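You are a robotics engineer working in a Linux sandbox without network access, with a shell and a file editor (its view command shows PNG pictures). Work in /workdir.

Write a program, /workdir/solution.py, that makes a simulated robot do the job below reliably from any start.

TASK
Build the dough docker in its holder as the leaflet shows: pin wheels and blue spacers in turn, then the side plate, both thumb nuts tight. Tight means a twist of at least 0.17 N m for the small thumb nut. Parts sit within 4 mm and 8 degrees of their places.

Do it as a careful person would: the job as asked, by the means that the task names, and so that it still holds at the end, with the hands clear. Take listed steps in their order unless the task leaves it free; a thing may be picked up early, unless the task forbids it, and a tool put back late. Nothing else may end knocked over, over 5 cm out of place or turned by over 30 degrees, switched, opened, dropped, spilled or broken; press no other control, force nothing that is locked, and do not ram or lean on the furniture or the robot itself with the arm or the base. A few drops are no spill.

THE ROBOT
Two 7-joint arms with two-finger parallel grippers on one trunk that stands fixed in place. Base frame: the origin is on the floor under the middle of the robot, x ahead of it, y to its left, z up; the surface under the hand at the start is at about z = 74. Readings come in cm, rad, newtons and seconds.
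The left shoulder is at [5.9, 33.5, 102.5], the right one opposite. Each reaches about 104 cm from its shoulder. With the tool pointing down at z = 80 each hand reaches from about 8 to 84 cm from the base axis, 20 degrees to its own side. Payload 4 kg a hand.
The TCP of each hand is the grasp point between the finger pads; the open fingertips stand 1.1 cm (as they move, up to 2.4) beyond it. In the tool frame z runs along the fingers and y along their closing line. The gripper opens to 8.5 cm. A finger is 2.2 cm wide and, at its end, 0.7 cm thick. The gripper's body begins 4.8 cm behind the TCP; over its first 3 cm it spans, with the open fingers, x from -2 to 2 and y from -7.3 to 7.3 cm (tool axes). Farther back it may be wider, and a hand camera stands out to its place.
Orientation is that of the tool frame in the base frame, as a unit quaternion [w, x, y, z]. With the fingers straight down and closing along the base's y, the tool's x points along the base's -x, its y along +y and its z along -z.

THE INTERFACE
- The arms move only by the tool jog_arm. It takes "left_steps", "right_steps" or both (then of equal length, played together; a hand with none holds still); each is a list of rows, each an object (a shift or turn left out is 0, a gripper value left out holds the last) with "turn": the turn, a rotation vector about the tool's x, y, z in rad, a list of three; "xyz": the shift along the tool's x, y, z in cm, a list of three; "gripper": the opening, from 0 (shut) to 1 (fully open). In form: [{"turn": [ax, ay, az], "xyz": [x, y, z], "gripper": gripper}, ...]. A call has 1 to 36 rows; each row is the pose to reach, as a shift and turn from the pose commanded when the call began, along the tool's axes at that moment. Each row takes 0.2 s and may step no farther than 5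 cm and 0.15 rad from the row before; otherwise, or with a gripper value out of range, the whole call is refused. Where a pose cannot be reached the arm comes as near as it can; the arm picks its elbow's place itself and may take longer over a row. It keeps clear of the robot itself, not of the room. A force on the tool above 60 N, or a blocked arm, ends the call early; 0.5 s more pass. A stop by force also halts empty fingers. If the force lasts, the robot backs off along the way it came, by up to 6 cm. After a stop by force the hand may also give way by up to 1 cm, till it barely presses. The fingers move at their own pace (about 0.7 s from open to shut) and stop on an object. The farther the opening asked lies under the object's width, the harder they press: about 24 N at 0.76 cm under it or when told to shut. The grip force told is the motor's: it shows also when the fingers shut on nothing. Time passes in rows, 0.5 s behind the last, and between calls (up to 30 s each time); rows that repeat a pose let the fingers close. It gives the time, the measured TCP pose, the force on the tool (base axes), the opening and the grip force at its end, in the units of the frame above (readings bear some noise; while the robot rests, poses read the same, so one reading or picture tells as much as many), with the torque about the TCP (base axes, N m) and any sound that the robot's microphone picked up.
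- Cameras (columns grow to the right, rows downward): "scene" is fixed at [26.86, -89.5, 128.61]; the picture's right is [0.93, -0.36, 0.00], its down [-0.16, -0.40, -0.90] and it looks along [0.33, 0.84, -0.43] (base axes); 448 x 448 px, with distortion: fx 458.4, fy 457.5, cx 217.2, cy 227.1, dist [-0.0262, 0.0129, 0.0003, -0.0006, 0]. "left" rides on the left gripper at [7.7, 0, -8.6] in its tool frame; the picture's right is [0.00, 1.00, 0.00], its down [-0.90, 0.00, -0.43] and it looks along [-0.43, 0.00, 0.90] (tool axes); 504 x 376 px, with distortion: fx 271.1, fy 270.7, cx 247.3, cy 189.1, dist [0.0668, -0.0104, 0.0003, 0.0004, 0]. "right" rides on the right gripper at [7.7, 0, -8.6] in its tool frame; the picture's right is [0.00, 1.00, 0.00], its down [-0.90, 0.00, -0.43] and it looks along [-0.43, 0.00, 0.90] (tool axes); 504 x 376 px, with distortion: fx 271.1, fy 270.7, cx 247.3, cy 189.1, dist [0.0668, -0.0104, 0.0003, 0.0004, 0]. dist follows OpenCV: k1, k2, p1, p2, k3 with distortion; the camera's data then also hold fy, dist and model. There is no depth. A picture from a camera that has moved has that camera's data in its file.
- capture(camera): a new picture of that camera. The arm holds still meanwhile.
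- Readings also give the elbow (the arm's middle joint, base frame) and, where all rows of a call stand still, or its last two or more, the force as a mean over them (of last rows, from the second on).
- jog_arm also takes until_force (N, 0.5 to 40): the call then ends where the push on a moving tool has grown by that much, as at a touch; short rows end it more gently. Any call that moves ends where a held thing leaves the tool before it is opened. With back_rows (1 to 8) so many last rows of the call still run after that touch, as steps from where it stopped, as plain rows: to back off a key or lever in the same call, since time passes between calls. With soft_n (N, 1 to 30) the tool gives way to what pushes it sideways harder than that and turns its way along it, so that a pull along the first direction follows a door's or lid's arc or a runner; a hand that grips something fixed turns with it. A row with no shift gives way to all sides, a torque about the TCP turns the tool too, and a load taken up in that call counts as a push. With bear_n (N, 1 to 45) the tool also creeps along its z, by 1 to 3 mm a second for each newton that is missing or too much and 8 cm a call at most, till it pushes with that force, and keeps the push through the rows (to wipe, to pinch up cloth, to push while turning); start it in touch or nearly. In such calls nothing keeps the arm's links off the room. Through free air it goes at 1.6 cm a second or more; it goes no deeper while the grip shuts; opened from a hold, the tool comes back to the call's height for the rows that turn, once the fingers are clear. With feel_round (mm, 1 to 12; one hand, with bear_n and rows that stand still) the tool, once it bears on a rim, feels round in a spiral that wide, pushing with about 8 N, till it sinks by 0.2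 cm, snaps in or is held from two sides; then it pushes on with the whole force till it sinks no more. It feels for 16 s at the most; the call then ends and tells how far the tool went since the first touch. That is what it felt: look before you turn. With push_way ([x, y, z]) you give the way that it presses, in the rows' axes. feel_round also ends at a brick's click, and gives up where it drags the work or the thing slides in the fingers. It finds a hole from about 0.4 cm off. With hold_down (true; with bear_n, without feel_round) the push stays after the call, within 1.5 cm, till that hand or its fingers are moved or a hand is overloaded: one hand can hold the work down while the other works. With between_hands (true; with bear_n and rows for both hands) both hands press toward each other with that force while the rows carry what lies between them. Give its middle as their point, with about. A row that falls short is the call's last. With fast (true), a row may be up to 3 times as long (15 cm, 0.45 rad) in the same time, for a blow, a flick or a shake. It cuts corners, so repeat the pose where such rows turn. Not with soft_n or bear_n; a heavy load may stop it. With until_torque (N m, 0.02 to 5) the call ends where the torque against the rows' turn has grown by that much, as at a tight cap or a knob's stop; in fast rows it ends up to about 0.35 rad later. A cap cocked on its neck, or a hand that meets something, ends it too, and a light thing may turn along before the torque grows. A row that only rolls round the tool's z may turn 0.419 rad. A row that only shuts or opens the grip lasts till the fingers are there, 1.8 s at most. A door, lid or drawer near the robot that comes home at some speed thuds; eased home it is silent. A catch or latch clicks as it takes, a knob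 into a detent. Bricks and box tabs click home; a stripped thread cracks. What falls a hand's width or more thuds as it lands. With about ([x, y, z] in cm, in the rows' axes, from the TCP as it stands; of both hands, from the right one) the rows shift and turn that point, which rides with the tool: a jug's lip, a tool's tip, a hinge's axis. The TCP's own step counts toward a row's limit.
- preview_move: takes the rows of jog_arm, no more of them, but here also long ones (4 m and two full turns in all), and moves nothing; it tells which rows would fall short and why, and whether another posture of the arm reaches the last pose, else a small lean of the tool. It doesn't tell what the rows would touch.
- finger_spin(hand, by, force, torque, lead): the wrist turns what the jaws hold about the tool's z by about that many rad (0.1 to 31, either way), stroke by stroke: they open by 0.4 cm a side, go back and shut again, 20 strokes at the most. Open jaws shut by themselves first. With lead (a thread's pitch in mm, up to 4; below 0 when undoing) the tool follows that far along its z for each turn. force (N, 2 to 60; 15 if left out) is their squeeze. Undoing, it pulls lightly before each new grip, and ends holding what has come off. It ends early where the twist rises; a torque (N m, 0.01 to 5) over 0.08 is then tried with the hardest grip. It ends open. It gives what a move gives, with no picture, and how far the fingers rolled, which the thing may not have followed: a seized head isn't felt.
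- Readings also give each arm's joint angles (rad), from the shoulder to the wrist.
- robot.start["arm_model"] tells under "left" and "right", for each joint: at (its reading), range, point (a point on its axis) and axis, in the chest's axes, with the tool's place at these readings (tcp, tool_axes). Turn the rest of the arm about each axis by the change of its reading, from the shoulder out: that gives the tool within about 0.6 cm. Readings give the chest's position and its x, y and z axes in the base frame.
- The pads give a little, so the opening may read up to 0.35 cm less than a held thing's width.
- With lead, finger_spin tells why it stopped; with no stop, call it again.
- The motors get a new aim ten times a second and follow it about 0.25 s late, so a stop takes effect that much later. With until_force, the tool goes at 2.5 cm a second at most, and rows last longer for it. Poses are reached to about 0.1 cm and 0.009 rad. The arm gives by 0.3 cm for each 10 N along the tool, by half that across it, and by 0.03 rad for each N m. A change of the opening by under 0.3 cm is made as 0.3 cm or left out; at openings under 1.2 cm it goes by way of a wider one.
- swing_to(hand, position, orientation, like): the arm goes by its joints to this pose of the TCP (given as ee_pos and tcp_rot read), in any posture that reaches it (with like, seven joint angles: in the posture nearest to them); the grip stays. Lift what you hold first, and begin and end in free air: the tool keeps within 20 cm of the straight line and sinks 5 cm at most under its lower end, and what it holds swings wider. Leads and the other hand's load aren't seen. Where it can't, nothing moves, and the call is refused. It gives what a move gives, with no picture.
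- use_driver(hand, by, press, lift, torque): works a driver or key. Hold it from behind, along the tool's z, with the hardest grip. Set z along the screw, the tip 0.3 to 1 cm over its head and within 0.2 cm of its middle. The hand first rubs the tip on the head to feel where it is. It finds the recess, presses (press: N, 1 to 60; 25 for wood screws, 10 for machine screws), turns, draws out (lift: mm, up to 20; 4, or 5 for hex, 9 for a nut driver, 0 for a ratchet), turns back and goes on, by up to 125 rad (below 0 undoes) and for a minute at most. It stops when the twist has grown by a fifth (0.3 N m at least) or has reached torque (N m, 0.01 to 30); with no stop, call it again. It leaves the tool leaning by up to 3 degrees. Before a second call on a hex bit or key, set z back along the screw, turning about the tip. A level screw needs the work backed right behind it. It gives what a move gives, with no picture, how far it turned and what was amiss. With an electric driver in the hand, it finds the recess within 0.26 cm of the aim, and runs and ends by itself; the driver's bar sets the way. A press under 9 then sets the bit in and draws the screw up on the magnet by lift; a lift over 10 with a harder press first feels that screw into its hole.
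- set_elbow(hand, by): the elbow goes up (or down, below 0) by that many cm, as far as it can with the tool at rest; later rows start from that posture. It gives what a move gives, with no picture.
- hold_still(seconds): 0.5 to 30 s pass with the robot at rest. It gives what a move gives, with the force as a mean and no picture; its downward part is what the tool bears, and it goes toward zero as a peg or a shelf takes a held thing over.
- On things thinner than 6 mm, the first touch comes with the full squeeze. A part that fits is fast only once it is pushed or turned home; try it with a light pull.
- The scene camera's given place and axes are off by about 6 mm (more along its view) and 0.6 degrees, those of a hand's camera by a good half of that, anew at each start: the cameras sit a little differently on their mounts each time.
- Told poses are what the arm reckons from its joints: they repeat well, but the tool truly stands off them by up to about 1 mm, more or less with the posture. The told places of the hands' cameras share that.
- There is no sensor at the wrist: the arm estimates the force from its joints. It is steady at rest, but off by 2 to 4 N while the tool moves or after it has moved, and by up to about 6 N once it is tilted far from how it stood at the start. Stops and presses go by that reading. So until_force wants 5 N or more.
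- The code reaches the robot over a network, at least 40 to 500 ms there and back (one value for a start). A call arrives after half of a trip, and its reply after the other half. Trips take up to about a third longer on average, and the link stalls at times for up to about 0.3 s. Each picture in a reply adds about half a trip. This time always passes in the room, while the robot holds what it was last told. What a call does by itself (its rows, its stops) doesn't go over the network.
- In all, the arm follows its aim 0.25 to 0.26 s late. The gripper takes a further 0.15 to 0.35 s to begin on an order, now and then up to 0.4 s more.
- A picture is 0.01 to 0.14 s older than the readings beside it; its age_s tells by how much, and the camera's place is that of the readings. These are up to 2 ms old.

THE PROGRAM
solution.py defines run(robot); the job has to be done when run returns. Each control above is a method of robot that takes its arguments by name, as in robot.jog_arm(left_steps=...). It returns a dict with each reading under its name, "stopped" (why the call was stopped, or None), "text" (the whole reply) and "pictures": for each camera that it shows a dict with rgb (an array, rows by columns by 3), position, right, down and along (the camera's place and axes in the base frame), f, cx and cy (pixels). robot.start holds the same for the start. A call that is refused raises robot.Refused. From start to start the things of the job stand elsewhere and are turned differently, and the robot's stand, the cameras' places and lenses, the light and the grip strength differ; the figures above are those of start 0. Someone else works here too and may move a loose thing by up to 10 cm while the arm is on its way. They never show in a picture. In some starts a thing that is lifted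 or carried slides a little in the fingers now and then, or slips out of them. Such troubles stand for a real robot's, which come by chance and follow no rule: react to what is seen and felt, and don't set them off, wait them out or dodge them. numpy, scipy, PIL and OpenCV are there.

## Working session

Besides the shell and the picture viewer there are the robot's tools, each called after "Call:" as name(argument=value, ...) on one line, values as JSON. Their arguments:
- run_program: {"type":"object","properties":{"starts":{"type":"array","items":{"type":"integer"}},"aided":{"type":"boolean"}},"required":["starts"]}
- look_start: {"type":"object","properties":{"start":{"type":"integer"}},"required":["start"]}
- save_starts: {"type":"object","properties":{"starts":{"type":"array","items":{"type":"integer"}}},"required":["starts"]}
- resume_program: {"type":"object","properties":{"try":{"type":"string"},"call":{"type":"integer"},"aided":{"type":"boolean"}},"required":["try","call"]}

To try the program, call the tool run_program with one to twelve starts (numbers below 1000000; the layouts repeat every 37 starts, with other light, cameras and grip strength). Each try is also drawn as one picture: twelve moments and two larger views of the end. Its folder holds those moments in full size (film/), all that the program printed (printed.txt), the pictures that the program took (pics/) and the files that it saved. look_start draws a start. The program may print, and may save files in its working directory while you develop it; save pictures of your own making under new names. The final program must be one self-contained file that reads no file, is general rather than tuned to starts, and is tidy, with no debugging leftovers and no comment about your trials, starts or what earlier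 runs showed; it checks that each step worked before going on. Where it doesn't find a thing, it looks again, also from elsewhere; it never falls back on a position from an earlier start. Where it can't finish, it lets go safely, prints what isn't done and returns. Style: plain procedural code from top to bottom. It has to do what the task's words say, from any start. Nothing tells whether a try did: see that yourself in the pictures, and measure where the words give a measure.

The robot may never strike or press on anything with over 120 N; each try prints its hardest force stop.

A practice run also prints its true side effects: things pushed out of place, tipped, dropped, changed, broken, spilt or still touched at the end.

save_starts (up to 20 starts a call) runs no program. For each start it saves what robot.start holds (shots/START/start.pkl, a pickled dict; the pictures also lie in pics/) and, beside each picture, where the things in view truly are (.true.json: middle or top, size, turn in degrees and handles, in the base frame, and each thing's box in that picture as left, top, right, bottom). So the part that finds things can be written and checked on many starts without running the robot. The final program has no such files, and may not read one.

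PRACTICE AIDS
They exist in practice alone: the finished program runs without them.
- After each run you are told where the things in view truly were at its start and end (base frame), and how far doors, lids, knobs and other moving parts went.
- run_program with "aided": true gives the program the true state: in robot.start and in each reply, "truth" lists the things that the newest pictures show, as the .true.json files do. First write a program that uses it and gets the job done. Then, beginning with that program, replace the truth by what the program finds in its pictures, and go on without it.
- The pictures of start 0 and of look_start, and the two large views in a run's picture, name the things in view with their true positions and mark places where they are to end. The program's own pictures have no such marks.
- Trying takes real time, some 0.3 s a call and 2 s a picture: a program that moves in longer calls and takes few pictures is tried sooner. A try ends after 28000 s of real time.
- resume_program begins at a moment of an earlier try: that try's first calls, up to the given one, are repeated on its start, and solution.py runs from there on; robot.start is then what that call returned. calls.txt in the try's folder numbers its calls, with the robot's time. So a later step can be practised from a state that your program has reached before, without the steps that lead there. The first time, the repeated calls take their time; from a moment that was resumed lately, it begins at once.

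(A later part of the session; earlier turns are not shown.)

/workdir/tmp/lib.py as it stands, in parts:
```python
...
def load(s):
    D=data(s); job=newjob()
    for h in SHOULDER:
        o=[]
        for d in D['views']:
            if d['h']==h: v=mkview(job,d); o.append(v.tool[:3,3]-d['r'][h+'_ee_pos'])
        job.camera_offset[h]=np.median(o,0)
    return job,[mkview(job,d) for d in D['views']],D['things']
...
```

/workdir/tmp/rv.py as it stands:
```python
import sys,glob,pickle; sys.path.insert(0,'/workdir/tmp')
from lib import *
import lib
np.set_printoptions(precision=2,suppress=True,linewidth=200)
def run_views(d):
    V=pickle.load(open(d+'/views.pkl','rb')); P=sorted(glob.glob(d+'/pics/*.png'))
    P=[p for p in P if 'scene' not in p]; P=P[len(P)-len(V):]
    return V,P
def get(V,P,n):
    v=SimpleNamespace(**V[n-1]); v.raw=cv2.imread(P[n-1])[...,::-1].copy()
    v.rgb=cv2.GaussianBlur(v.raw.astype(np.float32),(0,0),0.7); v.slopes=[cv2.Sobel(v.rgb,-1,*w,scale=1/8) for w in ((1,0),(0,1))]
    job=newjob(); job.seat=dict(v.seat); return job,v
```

Call:
run_program(starts=[4,16,11,8,18,27], aided=true)

```text
start 4: the program ran to its end; ended at 979 s after 424 calls; force stops 0; side effects: none; picture: runs/017_start4/film.png
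truly, at the start (base frame, cm): pin wheel middle [67.9, 38.3, 76.3], turned -97.0 degrees; spacer ring middle [74.7, -21.4, 76.2], turned -92.0 degrees; pin wheel middle [66.7, 28.9, 76.3], turned -90.0 degrees; spacer ring middle [74.5, -26.9, 76.2], turned -92.0 degrees; pin wheel middle [65.5, 19.5, 76.3], turned -83.0 degrees; spacer ring middle [74.3, -32.4, 76.2], turned -92.0 degrees; pin wheel middle [76.9, 37.2, 76.3], turned -76.0 degrees; spacer ring middle [69.2, -21.1, 76.2], turned -92.0 degrees; pin wheel middle [75.6, 27.8, 76.3], turned -69.0 degrees; spacer ring middle [69.0, -26.6, 76.2], turned -92.0 degrees; pin wheel middle [74.4, 18.3, 76.3], turned -62.0 degrees; spacer ring middle [68.8, -32.1, 76.2], turned -92.0 degrees; side plate middle [62.5, -26.4, 76.1], turned -92.0 degrees; small thumb nut middle [81.6, -48.7, 74.7], turned -69.0 degrees; small thumb nut middle [92.5, -42.8, 74.7], turned 59.0 degrees; docker frame middle [74.5, -0.7, 83.2], turned -90.0 degrees
truly, at the end (base frame, cm): pin wheel middle [67.9, 38.3, 76.3], turned -97.0 degrees; spacer ring middle [74.7, -21.4, 76.2], turned -92.0 degrees; pin wheel middle [66.7, 28.9, 76.3], turned -90.0 degrees; spacer ring middle [74.5, -26.9, 76.2], turned -92.0 degrees; pin wheel middle [65.5, 19.5, 76.3], turned -83.0 degrees; spacer ring middle [74.3, -32.4, 76.2], turned -92.0 degrees; pin wheel middle [76.9, 37.2, 76.3], turned -76.0 degrees; spacer ring middle [69.2, -21.1, 76.2], turned -92.0 degrees; pin wheel middle [75.6, 27.8, 76.3], turned -69.0 degrees; spacer ring middle [69.0, -26.6, 76.2], turned -92.0 degrees; pin wheel middle [74.4, 18.3, 76.3], turned -62.0 degrees; spacer ring middle [68.8, -32.1, 76.2], turned -92.0 degrees; side plate middle [74.5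, -6.4, 89.2], turned -90.0 degrees; small thumb nut middle [74.5, -9.0, 90.8], turned -141.0 degrees; small thumb nut middle [74.5, -3.7, 90.2], turned -46.0 degrees; parts board middle [68.3, -32.1, 75.2], turned -92.0 degrees
The dough docker is built, with both nuts tight.
built 3 surveys 8 line_ups 10 twists [] sim 979.3 real 1628

start 16: the program ran to its end; ended at 1502 s after 597 calls; force stops 0; side effects: docker nut1 on the floor; picture: runs/017_start16/film.png
truly, at the start (base frame, cm): pin wheel middle [68.7, 34.1, 76.3], turned -100.0 degrees; spacer ring middle [77.4, -31.5, 76.2], turned -96.0 degrees; pin wheel middle [67.1, 24.7, 76.3], turned -93.0 degrees; spacer ring middle [76.8, -37.0, 76.2], turned -96.0 degrees; pin wheel middle [65.5, 15.4, 76.3], turned -86.0 degrees; spacer ring middle [76.2, -42.5, 76.2], turned -96.0 degrees; pin wheel middle [77.6, 32.6, 76.3], turned -79.0 degrees; spacer ring middle [71.9, -31.0, 76.2], turned -96.0 degrees; pin wheel middle [75.9, 23.2, 76.3], turned -72.0 degrees; spacer ring middle [71.3, -36.4, 76.2], turned -96.0 degrees; pin wheel middle [74.3, 13.9, 76.3], turned -65.0 degrees; spacer ring middle [70.7, -41.9, 76.2], turned -96.0 degrees; side plate middle [64.9, -35.8, 76.1], turned -96.0 degrees; small thumb nut middle [58.5, -48.6, 75.2], turned -101.0 degrees; small thumb nut middle [54.0, -42.0, 74.7], turned -92.0 degrees; parts board middle [71.5, 24.0, 75.2], turned -100.0 degrees
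truly, at the end (base frame, cm): pin wheel middle [68.7, 34.1, 76.3], turned -100.0 degrees; spacer ring middle [77.4, -31.5, 76.2], turned -96.0 degrees; pin wheel middle [67.1, 24.7, 76.3], turned -93.0 degrees; spacer ring middle [76.8, -37.0, 76.2], turned -96.0 degrees; pin wheel middle [65.5, 15.4, 76.3], turned -86.0 degrees; spacer ring middle [76.2, -42.5, 76.2], turned -96.0 degrees; pin wheel middle [77.6, 32.6, 76.3], turned -79.0 degrees; spacer ring middle [71.9, -31.0, 76.2], turned -96.0 degrees; pin wheel middle [75.9, 23.2, 76.3], turned -72.0 degrees; spacer ring middle [71.3, -36.4, 76.2], turned -96.0 degrees; pin wheel middle [74.3, 13.9, 76.3], turned -65.0 degrees; spacer ring middle [70.7, -41.9, 76.2], turned -96.0 degrees; side plate middle [74.6, -11.3, 89.2], turned 90.0 degrees; small thumb nut middle [74.5, -14.0, 90.8], turned 87.0 degrees; small thumb nut middle [-57.7, -95.5, 1.2], turned 88.0 degrees; parts board middle [70.2, -41.9, 75.2], turned -96.0 degrees
Not done: part 3 of 3 (nut) and those after it are not on
built 2 surveys 15 line_ups 7 twists [] sim 1501.9 real 2277

start 11: the program ran to its end; ended at 924 s after 346 calls; force stops 0; side effects: none; picture: runs/017_start11/film.png
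truly, at the start (base frame, cm): pin wheel middle [49.2, 25.3, 76.3], turned -85.0 degrees; spacer ring middle [59.7, -32.7, 76.2], turned -81.0 degrees; pin wheel middle [49.9, 15.8, 76.3], turned -78.0 degrees; spacer ring middle [60.6, -38.1, 76.2], turned -81.0 degrees; pin wheel middle [50.7, 6.4, 76.3], turned -71.0 degrees; spacer ring middle [61.5, -43.6, 76.2], turned -81.0 degrees; pin wheel middle [58.1, 26.0, 76.3], turned -64.0 degrees; spacer ring middle [54.3, -33.6, 76.2], turned -81.0 degrees; pin wheel middle [58.9, 16.6, 76.3], turned -57.0 degrees; spacer ring middle [55.2, -39.0, 76.2], turned -81.0 degrees; pin wheel middle [59.6, 7.1, 76.3], turned -50.0 degrees; spacer ring middle [56.0, -44.4, 76.2], turned -81.0 degrees; side plate middle [48.7, -40.0, 76.1], turned -81.0 degrees; small thumb nut middle [53.2, -60.9, 75.2], turned -18.0 degrees; small thumb nut middle [63.5, -53.8, 75.7], turned 155.0 degrees; docker frame middle [54.5, -10.7, 83.2], turned -90.0 degrees
truly, at the end (base frame, cm): pin wheel middle [49.2, 25.3, 76.3], turned -85.0 degrees; spacer ring middle [59.7, -32.7, 76.2], turned -81.0 degrees; pin wheel middle [49.9, 15.8, 76.3], turned -78.0 degrees; spacer ring middle [60.6, -38.1, 76.2], turned -81.0 degrees; pin wheel middle [50.7, 6.4, 76.3], turned -71.0 degrees; spacer ring middle [61.5, -43.6, 76.2], turned -81.0 degrees; pin wheel middle [58.1, 26.0, 76.3], turned -64.0 degrees; spacer ring middle [54.3, -33.6, 76.2], turned -81.0 degrees; pin wheel middle [58.9, 16.6, 76.3], turned -57.0 degrees; spacer ring middle [55.2, -39.0, 76.2], turned -81.0 degrees; pin wheel middle [59.6, 7.1, 76.3], turned -50.0 degrees; spacer ring middle [56.0, -44.4, 76.2], turned -81.0 degrees; side plate middle [48.3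, -18.4, 76.1], turned -87.0 degrees; small thumb nut middle [53.2, -60.9, 75.2], turned -18.0 degrees; small thumb nut middle [63.5, -53.8, 75.7], turned 155.0 degrees; parts board middle [55.5, -44.5, 75.2], turned -81.0 degrees
Not done: part 1 of 3 (plate) and those after it are not on
built 0 surveys 10 line_ups 2 twists [] sim 923.7 real 1683

start 8: the program ran to its end; ended at 1300 s after 573 calls; force stops 0; side effects: none; picture: runs/017_start8/film.png
truly, at the start (base frame, cm): pin wheel middle [56.2, 28.3, 76.3], turned -68.0 degrees; spacer ring middle [59.7, -34.1, 76.2], turned -76.0 degrees; pin wheel middle [59.8, 19.5, 76.3], turned -61.0 degrees; spacer ring middle [61.1, -39.4, 76.2], turned -76.0 degrees; pin wheel middle [63.4, 10.7, 76.3], turned -54.0 degrees; spacer ring middle [62.4, -44.8, 76.2], turned -76.0 degrees; pin wheel middle [64.6, 31.6, 76.3], turned -47.0 degrees; spacer ring middle [54.4, -35.5, 76.2], turned -76.0 degrees; pin wheel middle [68.1, 22.8, 76.3], turned -40.0 degrees; spacer ring middle [55.7, -40.8, 76.2], turned -76.0 degrees; pin wheel middle [71.7, 14.0, 76.3], turned -33.0 degrees; spacer ring middle [57.1, -46.1, 76.2], turned -76.0 degrees; side plate middle [49.4, -42.4, 76.1], turned -76.0 degrees; small thumb nut middle [77.1, -22.4, 74.7], turned -134.0 degrees; small thumb nut middle [51.8, -13.5, 74.7], turned 46.0 degrees; docker frame middle [64.5, -10.7, 83.2], turned -90.0 degrees
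truly, at the end (base frame, cm): pin wheel middle [56.2, 28.3, 76.3], turned -68.0 degrees; spacer ring middle [59.7, -34.1, 76.2], turned -76.0 degrees; pin wheel middle [59.8, 19.5, 76.3], turned -61.0 degrees; spacer ring middle [61.1, -39.4, 76.2], turned -76.0 degrees; pin wheel middle [63.4, 10.7, 76.3], turned -54.0 degrees; spacer ring middle [62.4, -44.8, 76.2], turned -76.0 degrees; pin wheel middle [64.6, 31.6, 76.3], turned -47.0 degrees; spacer ring middle [54.5, -35.5, 76.2], turned -80.0 degrees; pin wheel middle [68.1, 22.8, 76.3], turned -40.0 degrees; spacer ring middle [55.8, -40.8, 76.2], turned -76.0 degrees; pin wheel middle [71.7, 14.0, 76.3], turned -33.0 degrees; spacer ring middle [57.1, -46.1, 76.2], turned -76.0 degrees; side plate middle [64.5, -16.4, 89.2], turned -90.0 degrees; small thumb nut middle [64.5, -19.0, 90.8], turned -98.0 degrees; small thumb nut middle [64.5, -13.8, 90.8], turned 176.0 degrees; parts board middle [56.6, -46.2, 75.2], turned -76.0 degrees
The dough docker is built, with both nuts tight.
built 3 surveys 12 line_ups 12 twists [] sim 1299.5 real 2028

start 18: the program ran to its end; ended at 1617 s after 572 calls; force stops 0; side effects: none; picture: runs/017_start18/film.png
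truly, at the start (base frame, cm): pin wheel middle [60.4, 29.9, 76.3], turned -94.0 degrees; spacer ring middle [59.2, -35.4, 76.2], turned -72.0 degrees; pin wheel middle [59.7, 20.5, 76.3], turned -87.0 degrees; spacer ring middle [60.9, -40.6, 76.2], turned -72.0 degrees; pin wheel middle [59.1, 11.0, 76.3], turned -80.0 degrees; spacer ring middle [62.6, -45.8, 76.2], turned -72.0 degrees; pin wheel middle [69.3, 29.3, 76.3], turned -73.0 degrees; spacer ring middle [54.0, -37.1, 76.2], turned -72.0 degrees; pin wheel middle [68.7, 19.8, 76.3], turned -66.0 degrees; spacer ring middle [55.7, -42.3, 76.2], turned -72.0 degrees; pin wheel middle [68.0, 10.4, 76.3], turned -59.0 degrees; spacer ring middle [57.4, -47.5, 76.2], turned -72.0 degrees; side plate middle [49.5, -44.3, 76.1], turned -72.0 degrees; small thumb nut middle [70.8, -57.0, 75.1], turned 122.0 degrees; small thumb nut middle [59.9, -53.4, 75.7], turned 54.0 degrees; docker frame middle [64.5, -10.7, 83.2], turned -90.0 degrees
truly, at the end (base frame, cm): pin wheel middle [60.4, 29.9, 76.3], turned -94.0 degrees; spacer ring middle [59.2, -35.3, 76.2], turned -72.0 degrees; pin wheel middle [59.7, 20.5, 76.3], turned -87.0 degrees; spacer ring middle [60.9, -40.6, 76.2], turned -72.0 degrees; pin wheel middle [59.1, 11.0, 76.3], turned -80.0 degrees; spacer ring middle [62.6, -45.8, 76.2], turned -72.0 degrees; pin wheel middle [69.3, 29.3, 76.3], turned -73.0 degrees; spacer ring middle [53.9, -37.1, 76.2], turned -79.0 degrees; pin wheel middle [68.7, 19.8, 76.3], turned -66.0 degrees; spacer ring middle [55.7, -42.3, 76.2], turned -72.0 degrees; pin wheel middle [68.0, 10.4, 76.3], turned -59.0 degrees; spacer ring middle [57.4, -47.5, 76.2], turned -72.0 degrees; side plate middle [64.5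, -16.4, 89.2], turned 90.0 degrees; small thumb nut middle [64.5, -19.0, 90.8], turned -22.0 degrees; small thumb nut middle [11.8, -20.2, 5.6], turned -1.0 degrees; parts board middle [56.9, -47.7, 75.2], turned -72.0 degrees
Not done: part 3 of 3 (nut) and those after it are not on
built 2 surveys 16 line_ups 7 twists [] sim 1616.4 real 2362

start 27: the program ran to its end; ended at 926 s after 416 calls; force stops 0; side effects: none; picture: runs/017_start27/film.png
truly, at the start (base frame, cm): pin wheel middle [68.8, 38.6, 76.3], turned -87.0 degrees; spacer ring middle [67.1, -24.2, 76.2], turned -94.0 degrees; pin wheel middle [69.4, 29.1, 76.3], turned -80.0 degrees; spacer ring middle [66.8, -29.7, 76.2], turned -94.0 degrees; pin wheel middle [69.9, 19.6, 76.3], turned -73.0 degrees; spacer ring middle [66.4, -35.2, 76.2], turned -94.0 degrees; pin wheel middle [77.8, 39.1, 76.3], turned -66.0 degrees; spacer ring middle [61.6, -23.9, 76.2], turned -94.0 degrees; pin wheel middle [78.3, 29.6, 76.3], turned -59.0 degrees; spacer ring middle [61.3, -29.4, 76.2], turned -94.0 degrees; pin wheel middle [78.9, 20.1, 76.3], turned -52.0 degrees; spacer ring middle [60.9, -34.9, 76.2], turned -94.0 degrees; side plate middle [54.8, -28.9, 76.1], turned -94.0 degrees; small thumb nut middle [55.3, -9.1, 74.7], turned 15.0 degrees; small thumb nut middle [79.6, -17.7, 74.7], turned -23.0 degrees; parts board middle [60.4, -34.8, 75.2], turned -94.0 degrees
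truly, at the end (base frame, cm): pin wheel middle [68.8, 38.6, 76.3], turned -87.0 degrees; spacer ring middle [67.1, -24.2, 76.2], turned -94.0 degrees; pin wheel middle [69.4, 29.1, 76.3], turned -80.0 degrees; spacer ring middle [66.8, -29.7, 76.2], turned -94.0 degrees; pin wheel middle [69.9, 19.6, 76.3], turned -73.0 degrees; spacer ring middle [66.4, -35.2, 76.2], turned -94.0 degrees; pin wheel middle [77.8, 39.1, 76.3], turned -66.0 degrees; spacer ring middle [61.6, -23.9, 76.2], turned -94.0 degrees; pin wheel middle [78.3, 29.6, 76.3], turned -59.0 degrees; spacer ring middle [61.3, -29.4, 76.2], turned -94.0 degrees; pin wheel middle [78.9, 20.1, 76.3], turned -52.0 degrees; spacer ring middle [60.9, -34.9, 76.2], turned -94.0 degrees; side plate middle [69.5, -6.3, 89.2], turned -90.0 degrees; small thumb nut middle [69.5, -8.9, 90.8], turned 16.0 degrees; small thumb nut middle [69.5, -3.7, 90.8], turned -93.0 degrees; parts board middle [60.4, -34.8, 75.2], turned -94.0 degrees
The dough docker is built, with both nuts tight.
built 3 surveys 8 line_ups 11 twists [] sim 925.5 real 1439
```

```bash
cd /workdir && cat > tmp/brief.sh <<'E'
#!/bin/sh
grep -n "DROP\|< examine\|< next_grip\|< pick\|< mount \|< in_place\|< add_part\|< lay_down\|!!\|NOT ARR\|< tighten" $1/log.txt | sed 's/  */ /g' | cut -c1-${2:-170}
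E
chmod +x tmp/brief.sh; for s in 11 4 16; do echo "=== $s"; tmp/brief.sh runs/017_start$s 150 | head -48; done
```

```text
=== 11
74: 89.2 224 c36 < next_grip [plate(P[ 48.71 -39.98 76.09] z[0. 0. 1.] s0.76), right, P[ 48.44 -40.02 76.9 ] z[ 0.47 0.08 -0.88]]
98: 139.9 264 c50 < pick P[-0.13 0.02 0.97] z[ 0.48 -0. -0.88]
103: 142.3 267 c51 DROP plate from [ 48.51 -22.79 89.88]
104: 142.3 268 c52 !! jog_arm ['heard: thud']
108: 144.6 270 c53 < mount [False, P[-0.13 0.02 0.97] z[ 0.48 -0. -0.88]]
156: 222.2 463 c83 < examine True
158: 222.2 463 c83 < next_grip [plate(P[ 48.27 -22.75 76.08] z[0. 0. 1.] s0.79), right, P[ 48.01 -22.76 77.4 ] z[ 0.2 0.01 -0.98]]
182: 246.7 488 c97 < pick P[-0. 0.06 1.41] z[ 0.2 0. -0.98]
187: 248.3 489 c98 DROP plate from [ 48.39 -18.51 89.13]
188: 248.3 490 c99 !! jog_arm ['heard: thud']
192: 250.8 491 c100 < mount [False, P[-0. 0.06 1.41] z[ 0.2 0. -0.98]]
240: 330.3 664 c130 < examine True
246: 336.1 668 c132 < next_grip None
290: 411.3 803 c160 < examine True
296: 419.1 808 c162 < next_grip None
340: 491.3 918 c190 < examine True
342: 491.3 918 c190 < next_grip [plate(P[ 48.21 -18.41 76.08] z[0. 0. 1.] s0.74), right, P[ 47.94 -18.43 76.89] z[ 0.48 0.03 -0.88]]
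398: 583.5 1079 c224 < examine True
404: 591.4 1086 c226 < next_grip None
448: 666.5 1249 c254 < examine True
454: 674.4 1255 c256 < next_grip None
498: 750.1 1407 c284 < examine True
504: 758.4 1414 c286 < next_grip None
548: 833.5 1547 c314 < examine True
554: 841.5 1554 c316 < next_grip None
598: 915.8 1675 c344 < examine True
604: 923.7 1682 c346 < next_grip None
605: 923.7 1682 c346 < add_part False
=== 4
74: 89.7 218 c36 < next_grip [plate(P[ 62.46 -26.4 76.11] z[0. 0. 1.] s0.85), right, P[ 62.15 -26.38 76.94] z[ 0.64 -0.03 -0.76]]
98: 142.2 259 c50 < pick P[-0.29 0.03 0.89] z[ 0.64 0. -0.76]
103: 143.3 260 c51 DROP plate from [ 63.67 -22.4 83.5 ]
107: 145.9 263 c53 < mount [False, P[-0.29 0.03 0.89] z[ 0.64 0. -0.76]]
155: 224.8 455 c83 < examine True
158: 224.8 455 c83 < next_grip [plate by its sides(P[ 63.54 -22.42 75.74] z[0. 0.13 0.99] s0.78), right, P[ 63.54 -22.42 77.53] z[ 0. -0. -1.]]
182: 248.0 479 c97 < pick P[-0.03 -0. 1.8 ] z[ 0.13 -0. -0.99]
191: 257.7 490 c101 < lay_down None
239: 339.7 667 c131 < examine True
241: 339.7 667 c131 < next_grip [plate(P[ 59.56 -10.01 74.28] z[0. 0. 1.] s0.71), right, P[ 59.57 -10.03 75.72] z[ 0.1 -0.17 -0.98]]
265: 367.1 692 c145 < pick P[-0.25 0.03 1.38] z[ 0.2 -0. -0.98]
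270: 368.7 693 c146 DROP plate from [63.48 -8.39 85.48]
271: 368.7 694 c147 !! jog_arm ['heard: thud']
275: 371.2 695 c148 < mount [False, P[-0.25 0.03 1.38] z[ 0.2 -0. -0.98]]
323: 452.5 819 c178 < examine True
325: 452.5 820 c178 < next_grip [plate(P[63.07 -8.33 74.29] z[0. 0. 1.] s0.66), right, P[63.09 -8.34 75.72] z[ 0.17 -0.1 -0.98]]
349: 478.9 844 c192 < pick P[-0.22 0.02 1.44] z[ 0.2 0. -0.98]
371: 490.3 856 c200 < mount [True, P[-0.22 0.03 1.44] z[ 0.2 0. -0.98]]
376: 491.7 858 c202 < in_place plate(P[74.48 -6.38 89.21] z[0. 0. 1.] s0.82)
381: 498.7 863 c204 < add_part True
394: 508.8 876 c210 < examine True
396: 508.8 877 c210 < next_grip [nut(P[ 81.61 -48.67 74.75] z[0. 0. 1.] s0.76), right, P[ 80.94 -48.49 76.79] z[ 0.62 -0.17 -0.76]]
411: 522.9 890 c218 < pick P[-0.75 0.01 2.01] z[ 0.64 0. -0.76]
416: 524.0 892 c219 DROP nut from [ 80.82 -46.43 80.58]
420: 527.0 895 c221 < mount [False, P[-0.75 0.01 2.01] z[ 0.64 0. -0.76]]
468: 605.6 1041 c251 < examine True
470: 605.6 1042 c251 < next_grip [nut(P[ 83.85 -39.45 74.75] z[0. 0. 1.] s0.72), right, P[ 83.18 -39.26 76.79] z[ 0.62 -0.18 -0.76]]
485: 619.3 1055 c259 < pick P[-0.66 0.01 2.12] z[ 0.64 0. -0.77]
490: 620.4 1057 c260 DROP nut from [ 82.94 -37.56 80.66]
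494: 623.0 1059 c262 < mount [False, P[-0.66 0.01 2.12] z[ 0.64 0. -0.77]]
542: 702.9 1207 c292 < examine True
544: 702.9 1208 c292 < next_grip [nut(P[ 82.92 -37.63 74.76] z[0. 0. 1.] s0.76), right, P[ 82.25 -37.45 76.79] z[ 0.62 -0.17 -0.76]]
559: 716.5 1222 c300 < pick P[-0.75 0.01 2.01] z[ 0.65 0. -0.76]
581: 728.2 1240 c308 < mount [True, P[-0.75 0. 2.01] z[ 0.65 0. -0.76]]
586: 729.5 1242 c310 < in_place nut(P[74.45 -8.96 90.81] z[0. 0. 1.] s0.64)
591: 733.9 1245 c312 < add_part True
603: 743.7 1258 c318 < examine True
605: 743.7 1258 c318 < next_grip [nut(P[ 92.43 -42.77 74.75] z[0. 0. 1.] s0.74), right, P[ 91.76 -42.59 76.78] z[ 0.62 -0.17 -0.76]]
620: 756.9 1271 c326 < pick P[-0.7 0.01 2.05] z[ 0.64 0. -0.76]
625: 758.6 1274 c327 DROP nut from [ 92.46 -42.8 89.6 ]
626: 758.6 1275 c328 !! jog_arm ['heard: thud']
630: 761.1 1276 c329 < mount [False, P[-0.7 0.01 2.05] z[ 0.64 0. -0.76]]
677: 840.4 1428 c359 < examine True
679: 840.4 1429 c359 < next_grip [nut(P[ 94.97 -48.88 74.75] z[0. 0. 1.] s0.71), right, P[ 94.14 -48.65 76.7 ] z[ 0.69 -0.19 -0.7 ]]
693: 852.5 1442 c367 !! jog_arm ['stopped in row 3 (right hand): the held thing left the tool; the commanded pose is now the measured one']
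694: 853.9 1442 c367 go r 3 [ 94.04 -48.67 81.71] e [-0.3 -0.4 0.1] a3 F [0.0, -1.4, 0.4] Mz 0.1 w 0.99 [-0.1 1.2 0. 0.8 0.2 0.3 -0.3] NOT ARRIVED
695: 853.9 1442 c367 < pick P[-0.66 0.01 2.05] z[ 0.72 0. -0.7 ]
700: 856.3 1444 c368 DROP nut from [ 95.01 -48.94 97.1 ]
=== 16
74: 92.3 203 c36 < next_grip [plate(P[ 64.8 -35.7 76.09] z[0. 0. 1.] s0.80), right, P[ 64.5 -35.67 76.93] z[ 0.64 -0.07 -0.76]]
98: 144.5 244 c50 < pick P[-0.4 -0. 0.81] z[ 0.64 -0. -0.76]
103: 145.6 245 c51 DROP plate from [ 65.21 -31.2 83.24]
107: 148.2 247 c53 < mount [False, P[-0.4 -0. 0.81] z[ 0.64 -0. -0.76]]
155: 227.5 431 c83 < examine True
158: 227.5 431 c83 < next_grip [plate by its sides(P[ 65.22 -31.1 75.31] z[0. 0. 1.] s0.61), right, P[ 65.22 -31.1 77.53] z[ 0. 0. -1.]]
182: 250.8 455 c97 < pick P[-0.09 0. 2.22] z[-0. 0. -1.]
191: 261.6 467 c101 < lay_down None
239: 342.1 635 c131 < examine True
241: 342.1 635 c131 < next_grip [plate(P[ 59.55 -21.02 74.31] z[0. 0. 1.] s0.63), right, P[ 59.55 -21. 75.72] z[-0. 0.2 -0.98]]
265: 365.9 658 c145 < pick P[-0.33 -0.03 1.37] z[ 0.2 -0. -0.98]
270: 367.3 659 c146 DROP plate from [ 61.58 -18.9 82.5 ]
274: 369.9 661 c148 < mount [False, P[-0.33 -0.03 1.37] z[ 0.2 -0. -0.98]]
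322: 450.9 786 c178 < examine True
324: 450.9 786 c178 < next_grip [plate(P[ 59.62 -23.8 74.3 ] z[0. 0. 1.] s0.58), right, P[ 59.6 -23.63 75.72] z[-0.03 0.2 -0.98]]
348: 474.1 808 c192 < pick P[-0.49 -0.04 1.35] z[ 0.2 0. -0.98]
365: 481.0 819 c198 !! jog_arm ["stopped in row 8 (right hand): the force on the tool changed by as much as was asked; the commanded pose now lies on 
366: 483.2 819 c198 go r 13 [ 74.64 -11.33 92.28] e [ 0.3 0.3 17.5] a5 F [-0.6, 1.5, -1.0] Mz 0.08 w 7.81 [ 0.2 1. -0.5 0.7 0.5 1.3 -0.5] NOT ARRIVED
390: 495.1 832 c207 < mount [True, P[-0.49 -0.03 1.35] z[ 0.2 0. -0.98]]
395: 496.4 834 c209 < in_place plate(P[ 74.44 -11.3 89.11] z[0. 0. 1.] s0.79)
400: 501.9 838 c211 < add_part True
413: 511.5 851 c217 < examine True
415: 511.5 853 c217 < next_grip [nut(P[ 53.88 -41.84 74.74] z[0. 0. 1.] s0.57), right, P[ 53.21 -41.65 76.78] z[ 0.62 -0.17 -0.76]]
430: 525.7 867 c225 < pick P[-0.87 -0.03 1.9 ] z[ 0.65 -0. -0.76]
435: 526.8 868 c226 DROP nut from [ 55.75 -37.97 81.73]
439: 529.4 870 c228 < mount [False, P[-0.87 -0.03 1.9 ] z[ 0.65 -0. -0.76]]
487: 606.7 1019 c258 < examine True
489: 606.7 1019 c258 < next_grip [nut(P[ 55.86 -38.01 74.74] z[0. 0. 1.] s0.58), right, P[ 55.18 -37.84 76.77] z[ 0.62 -0.16 -0.76]]
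504: 621.1 1034 c266 < pick P[-0.83 -0.03 2.01] z[ 0.65 0. -0.76]
509: 624.0 1038 c267 DROP nut from [ 67.5 -17.35 92.45]
510: 624.0 1039 c268 !! jog_arm ['heard: thud']
512: 625.3 1040 c269 !! jog_arm ['heard: thud']
515: 626.8 1040 c269 < mount [False, P[-0.83 -0.03 2.01] z[ 0.65 0. -0.76]]
563: 705.5 1192 c299 < examine True
565: 705.5 1192 c299 < next_grip [nut(P[ 58.38 -48.42 74.97] z[-0.98 0.19 0.05] s0.50), right, P[ 57.13 -48.18 76.54] z[ 0.77 -0.15 -0.62]]
580: 719.9 1206 c307 < pick P[-0.49 -0.01 2. ] z[-0.58 0. -0.81]
602: 734.6 1227 c315 < mount [True, P[-0.39 -0.01 1.9 ] z[-0.63 0. -0.78]]
607: 735.9 1229 c317 < in_place nut(P[ 74.45 -14. 90.82] z[0. 0. 1.] s0.56)
612: 741.5 1234 c319 < add_part True
624: 751.3 1247 c325 < examine False
628: 759.3 1253 c327 < next_grip None
671: 834.5 1397 c355 < examine False
675: 842.2 1401 c357 < next_grip None
718: 918.4 1527 c385 < examine False
722: 927.0 1535 c387 < next_grip None
765: 998.8 1644 c415 < examine False
769:1006.9 1650 c417 < next_grip None
812:1080.6 1753 c445 < examine False
```

```bash
cd /workdir && sed -n '679,800p' runs/017_start4/log.txt | grep -v "look\|find_\|go [lr] .*108\.\|go [lr] .*107\." | sed 's/  */ /g' | cut -c1-200 | tail -75; sed -n 340,352p runs/017_start11/log.txt | sed 's/  */ /g' | cut -c1-200
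```

```text
 852.5 1442 c367 !! jog_arm ['stopped in row 3 (right hand): the held thing left the tool; the commanded pose is now the measured one']
 853.9 1442 c367 go r 3 [ 94.04 -48.67 81.71] e [-0.3 -0.4 0.1] a3 F [0.0, -1.4, 0.4] Mz 0.1 w 0.99 [-0.1 1.2 0. 0.8 0.2 0.3 -0.3] NOT ARRIVED
 853.9 1442 c367 < pick P[-0.66 0.01 2.05] z[ 0.72 0. -0.7 ]
 853.9 1442 c367 > mount right target(nut [ 0. 5.2 90.8]) P[-0.66 0.01 2.05] z[ 0.72 0. -0.7 ]
 853.9 1442 c367 < mounting [0.14, 0.79, 0.00]
 853.9 1442 c367 > line_up right target(nut [ 0. 5.2 90.8]) 0.79 P[-0.66 0.01 2.05] z[ 0.72 0. -0.7 ]
 856.3 1444 c368 go r 7 [ 94. -48.62 98.92] e [-0.4 0.5 -0.8] a3 F [1.4, -0.9, 0.8] Mz 0.19 w 0.99 [-0.2 1. -0. 0.7 0.2 0.7 -0.2] 
 856.3 1444 c368 DROP nut from [ 95.01 -48.94 97.1 ]
 857.8 1445 c369 fingers 3.70 -> 3.71 0.1 F [1.2, 0.7, 0.9] twist 0.18
 859.4 1446 c370 fingers 1.00 -> 0.99 0.0 F [1.1, 0.7, 0.9] twist -0.01
 859.4 1446 c370 < line_up None
 859.4 1446 c370 < mount [False, P[-0.66 0.01 2.05] z[ 0.72 0. -0.7 ]]
 859.4 1446 c370 < fetch_and_mount None
 863.1 1449 c371 go r 15 [ 42.01 -45.03 103.04] e [ 0.1 -0.3 0.4] a5 F [1.7, 0.2, 2.5] Mz 0.03 w 0.99 [-0.4 0.1 -0.1 1.8 0. 1.1 -0. ] 
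 863.1 1449 c371 > unwind right
 864.0 1450 c372 < unwind None
 864.0 1450 c372 > take_stock 
 880.0 1467 c383 go r 9 [ 42.03 -44.95 103.01] e [0.3 0.5 0.1] a6 F [3.4, 1.3, 2.2] Mz 0.0 w 0.99 [ 0.6 0.1 1. 1.9 -0.1 1.1 0.2] 
 880.0 1467 c383 > unwind right
 883.5 1470 c384 < unwind None
 895.4 1485 c393 go l 10 [ 42.01 43.04 103.04] e [0.1 0.4 0.4] a6 F [-1.8, 0.7, 0.7] Mz 0.17 w 8.51 [ 0.6 0.1 1. 1.9 -0.1 1.1 0.1] 
 895.4 1485 c393 > unwind left
 899.3 1488 c394 < unwind None
 899.3 1541 c394 < take_stock True
 899.3 1541 c394 > next_grip target(nut [ 0. 5.2 90.8])
 899.3 1541 c394 < choose [7.69, right, P[ 93.76 -45.96 76.48] z[ 0.76 -0.2 -0.62]]
 899.3 1541 c394 > examine right nut(P[ 95.04 -46.3 74.75] z[ 0. -0. -1.] s0.51)
 933.0 1564 c395 go r 14 [ 89.27 -43.2 83.53] e [-0.4 0.1 -0.8] a7 F [0.9, 0.5, -0.2] Mz 0.01 w 0.99 [-0.1 1.2 0.2 0.7 -0.2 0.8 -1. ] 
 936.2 1569 c397 go r 11 [ 86.04 -44.96 80.9 ] e [ 0.2 -0.1 0.1] a3 F [1.9, -0.7, -0.5] Mz -0.01 w 0.99 [-0.2 1. -0. 1.3 0.1 0.1 -0.1] 
 939.3 1572 c399 go r 11 [ 88.6 -47.61 83.54] e [-0.5 -0.2 -0.7] a6 F [1.2, 0.3, 1.7] Mz -0.05 w 0.99 [-0.3 1.2 -0.4 0.7 0.5 0.8 1. ] 
 939.3 1576 c400 < identify nut(P[ 95.07 -46.34 74.2 ] z[-0.37 0.07 0.93] s0.60)
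 939.3 1576 c400 < examine True
 939.3 1577 c400 < choose [1.53, right, P[ 93.87 -46.11 76.59] z[ 0.71 -0.13 -0.7 ]]
 939.3 1577 c400 < next_grip [nut(P[ 95.07 -46.34 74.2 ] z[-0.37 0.07 0.93] s0.60), right, P[ 93.87 -46.11 76.59] z[ 0.71 -0.13 -0.7 ]]
 939.3 1577 c400 > fetch_and_mount target(nut [ 0. 5.2 90.8]) nut(P[ 95.07 -46.34 74.2 ] z[-0.37 0.07 0.93] s0.60) right P[ 93.87 -46.11 76.59] z[ 0.71 -0.13 -0.7 ]
 939.3 1577 c400 > pick right nut(P[ 95.07 -46.34 74.2 ] z[-0.37 0.07 0.93] s0.60) P[ 93.87 -46.11 76.59] z[ 0.71 -0.13 -0.7 ]
 945.4 1581 c401 go r 11 [ 93.86 -46.09 81.54] e [-0.1 0.2 -0.5] a2 F [-0.7, -1.0, -0.7] Mz 0.18 w 3.71 [-0.2 1.2 -0. 0.9 0.2 0.3 -0.2] 
 945.4 1582 c402 fit nut s0.46 L196 [ 95.08 -46.36 74.2 ] moved [ 0.01 -0.02 0. ] [-0. -0. 0.] vs truth [ 0.18 -0.06 -0.5 ] tilt 180/22
 947.0 1583 c403 go r 2 [ 93.88 -46.16 79.15] e [ 0.1 -0.2 -0.4] a4 F [1.8, -1.1, 2.0] Mz 0.06 w 3.71 [-0.1 1.2 -0. 0.9 0.2 0.2 -0.2] 
 947.0 1583 c403 > lower right P[ 93.87 -46.14 76.59] z[ 0.71 -0.13 -0.7 ] 0.45
 949.1 1585 c404 go r 7 [ 93.93 -46.12 76.57] e [ 0.6 0.2 -0.2] a4 F [2.0, -1.9, 1.5] Mz 0.25 w 3.71 [-0.1 1.3 -0. 0.9 0.2 0.2 -0.2] 
 949.1 1585 c404 < lower -0.02
 950.4 1587 c405 fingers 1.00 -> 2.30 42.9 F [1.7, -2.3, 2.2] twist -0.05
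 950.4 1588 c406 fit nut s0.47 L216 [ 95.12 -46.38 74.2 ] moved [ 0.04 -0.02 -0. ] [0. 0. 0.] vs truth [ 0.12 -0.08 -0.6 ] tilt 179/22
 952.5 1590 c407 go r 5 [ 93.93 -46.14 78.13] e [ 0.6 -0. 0.4] a3 F [1.2, 0.0, -1.9] Mz -0.02 w 2.3 [-0.1 1.2 -0. 0.9 0.2 0.2 -0.2] 
 954.0 1592 c408 go r 3 [ 93.87 -46.15 81.56] e [-0. -0.1 -0.3] a3 F [2.3, 0.0, -2.1] Mz -0.16 w 2.3 [-0.2 1.2 -0. 0.9 0.2 0.3 -0.2] 
 954.0 1592 c408 < pick P[-0.86 0.02 2.58] z[ 0.4 0. -0.92]
 954.0 1592 c408 > mount right target(nut [ 0. 5.2 90.8]) P[-0.86 0.02 2.58] z[ 0.4 0. -0.92]
 954.0 1592 c408 < mounting [0.26, 3.67, 0.00]
 954.0 1592 c408 > line_up right target(nut [ 0. 5.2 90.8]) 3.67 P[-0.86 0.02 2.58] z[ 0.4 0. -0.92]
 961.3 1602 c409 go r 32 [68.61 -5.9 96.29] e [ 0.3 0.3 -0.7] a2 F [0.2, -0.3, 2.2] Mz 0.11 w 2.3 [ 0.3 0.7 -0.2 1.2 0.2 0.8 -0.2] 
 961.3 1603 c410 fit nut s0.44 L210 [-0.89 0.01 2.55] moved [-0.03 -0. -0.02] [0. 0. 0.] vs truth [-0.13 -0.07 -0.61] tilt 158/0
 961.3 1603 c410 fit nut s0.56 L199 [-0.74 0.01 2.3 ] moved [ 0.12 -0. -0.27] [-0. -7. -0.] vs truth [-0.1 -0.06 -0.32] tilt 158/6
 963.1 1606 c411 go r 4 [74.13 -3.79 95.27] e [-0.6 0.2 -0.9] a4 F [2.3, -2.0, 0.9] Mz 0.14 w 2.3 [ 0.3 0.8 -0.2 1. 0.2 0.9 -0.2] 
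 963.1 1607 c412 fit nut s0.51 L186 [-0.73 0. 2.3 ] moved [ 0. -0.01 0. ] [ 0. 0. -0.] vs truth [-0.06 -0.04 -0.32] tilt 158/6
 963.1 1607 c412 fit nut s0.48 L161 [-0.73 0.01 2.27] moved [ 0.01 -0.01 -0.03] [-0. -2. -0.] vs truth [-0.06 -0.04 -0.28] tilt 158/8
 963.1 1607 c412 fit rods s0.46 L69 [74.44 -8.93 0.01] moved [0. 0.02 0. ] [ 0. 0. -0.] vs truth [-0.06 0.07 0.01] tilt 0/0
 963.1 1607 c412 < line_up P[-0.73 0. 2.3 ] z[ 0.5 0. -0.87]
 963.1 1607 c412 < mounting [0.13, 3.67, 0.00]
 963.1 1607 c412 > line_up right target(nut [ 0. 5.2 90.8]) 3.67 P[-0.73 0. 2.3 ] z[ 0.5 0. -0.87]
 965.1 1609 c413 go r 4 [68.3 -6.06 96.03] e [-0.3 -0.3 0.1] a6 F [2.6, -0.3, -1.6] Mz 0.09 w 2.3 [ 0.3 0.6 -0.2 1.4 0.3 0.6 -0.3] 
 965.1 1610 c414 fit nut s0.62 L186 [-0.73 0. 2.3 ] moved [ 0. -0. 0.] [ 0. 0. -0.] vs truth [-0.02 -0.02 -0.26] tilt 164/0
 965.1 1610 c414 fit nut s0.59 L161 [-0.7 0. 2.25] moved [ 0.03 0. -0.06] [-0. -1. -0.] vs truth [-0.02 -0.02 -0.19] tilt 164/1
 966.9 1613 c415 go r 4 [73.91 -3.87 94.95] e [-0.3 0.3 -0.7] a1 F [0.5, -1.4, 1.6] Mz 0.07 w 2.3 [ 0.3 0.8 -0.2 1.2 0.3 0.7 -0.2] 
 966.9 1614 c416 fit nut s0.49 L186 [-0.74 0. 2.3 ] moved [-0. 0. -0.] [ 0. 0. -0.] vs truth [-0.03 -0.03 -0.33] tilt 164/0
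 966.9 1614 c416 fit nut s0.48 L173 [-0.72 0. 2.27] moved [ 0.01 -0. -0.04] [ 0. -1. -0.] vs truth [-0.03 -0.03 -0.29] tilt 164/1
 966.9 1614 c416 fit rods s0.47 L95 [74.47 -8.95 0.01] moved [ 0.03 -0.02 0. ] [0. 0. 0.] vs truth [-0.03 0.05 0.01] tilt 0/0
 966.9 1614 c416 < line_up P[-0.74 0. 2.3 ] z[ 0.5 0. -0.87]
 966.9 1614 c416 > thread_on right target(nut [ 0. 5.2 90.8]) P[73.97 -3.92 93.17] z[ 0.47 0.17 -0.87] 0.00
 968.3 1615 c417 go r 2 [74.01 -3.93 94.35] e [ 0.4 -0.1 0.3] a1 F [0.8, 0.1, 0.3] Mz 0.01 w 2.3 [ 0.3 0.8 -0.2 1.2 0.3 0.7 -0.2] 
 968.3 1615 c417 > lower right P[73.97 -3.92 93.12] z[ 0.47 0.17 -0.87] 0.20
 970.5 1618 c418 go r 8 [73.99 -3.89 93.08] e [ 0.2 0.3 -0.4] a2 F [1.5, -1.2, 2.2] Mz 0.21 w 2.3 [ 0.3 0.8 -0.2 1.2 0.3 0.7 -0.3] 
 970.5 1618 c418 < lower -0.04
 970.5 1618 c418 < thread_on True
 972.0 1621 c419 fingers 3.70 -> 3.68 0.0 F [1.1, -1.1, 2.6] twist 0.01
 491.3 918 c190 < examine True
 491.3 918 c190 < choose [0.38, right, P[ 47.94 -18.43 76.89] z[ 0.48 0.03 -0.88]]
 491.3 918 c190 < next_grip [plate(P[ 48.21 -18.41 76.08] z[0. 0. 1.] s0.74), right, P[ 47.94 -18.43 76.89] z[ 0.48 0.03 -0.88]]
 491.3 918 c190 > fetch_and_mount target(plate [ 0. 2.6 89.2]) plate(P[ 48.21 -18.41 76.08] z[0. 0. 1.] s0.74) right P[ 47.94 -18.43 76.89] z[ 0.48 0.03 -0.88]
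 491.3 918 c190 > measure_rods right
 496.6 921 c191 go r 20 [21.25 -8.88 95.68] e [ 0.1 -0.8 0. ] a4 F [1.5, -3.5, 0.7] Mz -0.13 w 6.31 [ 0.3 0.1 -0.8 2.1 0.1 1. -1.3] 
 496.6 922 c192 look 72
 501.4 925 c193 go r 19 [ 25.51 -12.09 95.65] e [ 0.2 -0.2 -0.3] a3 F [0.1, -0.1, 0.1] Mz -0.2 w 6.31 [-0.2 0.2 -1.1 2.1 0.2 1. 1. ] 
 501.4 926 c194 look 73
 501.4 926 c194 fit rods s0.07 L836 [ 24.23 -12.04 0.01] moved [ 0.05 -0.08 0.01] [0. 0. 1.] vs truth [-30.27 6.96 0.01] tilt 0/0
 501.4 926 c194 < measure_rods False
 501.4 926 c194 < fetch_and_mount None
 506.4 930 c195 go r 20 [ 41.99 -45. 102.99] e [-0.1 0. -0.1] a3 F [-0.4, -1.4, 1.4] Mz -0.17 w 6.31 [-0.8 0.1 -0.5 1.8 0.1 1.1 -0.1] 
```

```bash
cd /workdir/tmp && cat > t33.py <<'E'
# holder candidates in every survey of the given runs
from rv import *
import re
for d in sys.argv[1:]:
    V,P=run_views(d); L=open(d+'/log.txt').read().split('\n'); J=pickle.load(open(d+'/job.pkl','rb'))
    tr=[t for v in V if v['truth'] for t in v['truth'] if t['name']=='docker frame'][0]['centre']; tr=np.array([tr[0],tr[1]-8.3])
    for i,l in enumerate(L):
        if '> take_stock' not in l: continue
        j=next(k for k in range(i,len(L)) if '< find_fixtures' in L[k]); m=re.search(r'holder\(P\[([^\]]*)\].* s([\d.]+)',L[j])
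        ns=[int(x.split()[-1]) for x in L[i:j] if ' look ' in x]
        p=np.array(m[1].split(),float)[:2] if m else np.array([0,0])
        print(d[-11:],ns[0],'s',m and m[2],'err %.1f'%np.linalg.norm(p-tr),end=' | ')
    print()
E
python3 t33.py runs/017_start* runs/014_start* | sed 's/0[0-9][0-9]_start//g; s/[0-9]*_start//g' | cut -c1-420
```

```text
11 1 s 0.54 err 0.7 | 11 19 s 0.58 err 0.2 | 11 36 s 0.40 err 0.4 | 11 48 s 0.63 err 0.1 | 11 60 s 0.42 err 31.1 | 11 74 s 0.63 err 0.1 | 11 86 s 0.62 err 0.1 | 11 98 s 0.58 err 0.2 | 11 110 s 0.66 err 0.1 | 11 122 s 0.57 err 0.2 | 
16 1 s 0.60 err 0.3 | 16 19 s 0.69 err 0.1 | 16 36 s 0.65 err 0.1 | 16 53 s 0.66 err 0.1 | 16 80 s 0.85 err 0.1 | 16 94 s 0.83 err 0.1 | 16 114 s 0.83 err 0.1 | 16 126 s 0.84 err 0.1 | 16 138 s 0.84 err 0.1 | 16 150 s 0.85 err 0.1 | 16 162 s 0.84 err 0.1 | 16 174 s 0.83 err 0.1 | 16 186 s 0.85 err 0.1 | 16 198 s 0.83 err 0.1 | 16 210 s 0.84 err 0.1 | 
18 1 s 0.56 err 0.3 | 18 19 s 0.70 err 0.0 | 18 36 s 0.65 err 0.0 | 18 60 s 0.87 err 0.0 | 18 74 s 0.87 err 0.0 | 18 88 s 0.85 err 0.0 | 18 102 s 0.88 err 0.0 | 18 124 s 0.85 err 0.1 | 18 133 s 0.86 err 0.0 | 18 142 s 0.87 err 0.1 | 18 154 s 0.87 err 0.0 | 18 163 s 0.88 err 0.0 | 18 172 s 0.87 err 0.0 | 18 181 s 0.85 err 0.0 | 18 190 s 0.87 err 0.0 | 18 199 s 0.87 err 0.0 | 
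27 1 s 0.61 err 0.3 | 27 19 s 0.62 err 0.1 | 27 36 s 0.62 err 0.1 | 27 65 s 0.84 err 0.1 | 27 79 s 0.82 err 0.1 | 27 101 s 0.84 err 0.1 | 27 113 s 0.82 err 0.1 | 27 127 s 0.79 err 0.1 | 
/4 1 s 0.63 err 0.4 | /4 19 s 0.66 err 0.0 | /4 36 s 0.64 err 0.0 | /4 53 s 0.65 err 0.0 | /4 78 s 0.85 err 0.0 | /4 92 s 0.83 err 0.1 | /4 114 s 0.84 err 0.0 | /4 128 s 0.84 err 0.1 | 
/8 1 s 0.47 err 0.7 | /8 19 s 0.58 err 0.2 | /8 33 s 0.58 err 0.2 | /8 58 s 0.82 err 0.2 | /8 72 s 0.79 err 0.2 | /8 86 s 0.80 err 0.2 | /8 100 s 0.82 err 0.2 | /8 113 s 0.79 err 0.2 | /8 135 s 0.80 err 0.1 | /8 149 s 0.78 err 0.2 | /8 161 s 0.79 err 0.2 | /8 183 s 0.82 err 0.2 | 
/1 1 s 0.57 err 0.4 | /1 19 s 0.65 err 0.0 | /1 44 s 0.89 err 0.1 | /1 63 s 0.88 err 0.0 | /1 76 s 0.86 err 0.0 | /1 89 s 0.88 err 0.0 | /1 101 s 0.86 err 0.1 | /1 113 s 0.87 err 0.1 | /1 125 s 0.87 err 0.0 | /1 137 s 0.87 err 0.0 | /1 149 s 0.88 err 0.1 | /1 161 s 0.87 err 0.1 | 
11 1 s 0.54 err 0.7 | 11 19 s 0.64 err 0.1 | 11 44 s 0.86 err 0.1 | 11 65 s 0.88 err 0.1 | 11 77 s 0.86 err 0.1 | 11 89 s 0.87 err 0.1 | 11 101 s 0.88 err 0.1 | 11 113 s 0.84 err 0.1 | 11 125 s 0.87 err 0.1 | 11 137 s 0.86 err 0.1 | 11 149 s 0.86 err 0.1 | 11 161 s 0.88 err 0.1 | 
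16 1 s 0.60 err 0.3 | 16 19 s 0.69 err 0.1 | 16 41 s 0.84 err 0.1 | 16 54 s 0.83 err 0.1 | 16 73 s 0.85 err 0.1 | 16 87 s 0.85 err 0.1 | 16 101 s 0.85 err 0.1 | 16 115 s 0.84 err 0.1 | 16 129 s 0.85 err 0.1 | 16 143 s 0.85 err 0.1 | 16 156 s 0.85 err 0.1 | 16 170 s 0.84 err 0.1 | 16 184 s 0.84 err 0.1 | 
22 1 s 0.61 err 0.1 | 22 19 s 0.66 err 0.0 | 22 38 s 0.88 err 0.1 | 22 57 s 0.89 err 0.1 | 22 79 s 0.85 err 0.0 | 22 101 s 0.88 err 0.0 | 22 115 s 0.85 err 0.1 | 
/4 1 s 0.63 err 0.4 | /4 19 s 0.63 err 0.0 | /4 41 s 0.85 err 0.0 | /4 60 s 0.86 err 0.0 | /4 72 s 0.85 err 0.0 | /4 84 s 0.85 err 0.1 | /4 96 s 0.85 err 0.0 | /4 108 s 0.85 err 0.1 | /4 120 s 0.85 err 0.1 | /4 132 s 0.85 err 0.0 | /4 144 s 0.85 err 0.0 | /4 156 s 0.86 err 0.0 | 
/6 1 s 0.62 err 0.2 | /6 19 s 0.65 err 0.1 | /6 41 s 0.84 err 0.0 | /6 60 s 0.86 err 0.1 | /6 74 s 0.85 err 0.1 | /6 86 s 0.88 err 0.1 | /6 98 s 0.85 err 0.1 | /6 110 s 0.84 err 0.0 | /6 122 s 0.87 err 0.1 | /6 134 s 0.84 err 0.1 | /6 146 s 0.86 err 0.1 | /6 159 s 0.83 err 0.1 | 
```

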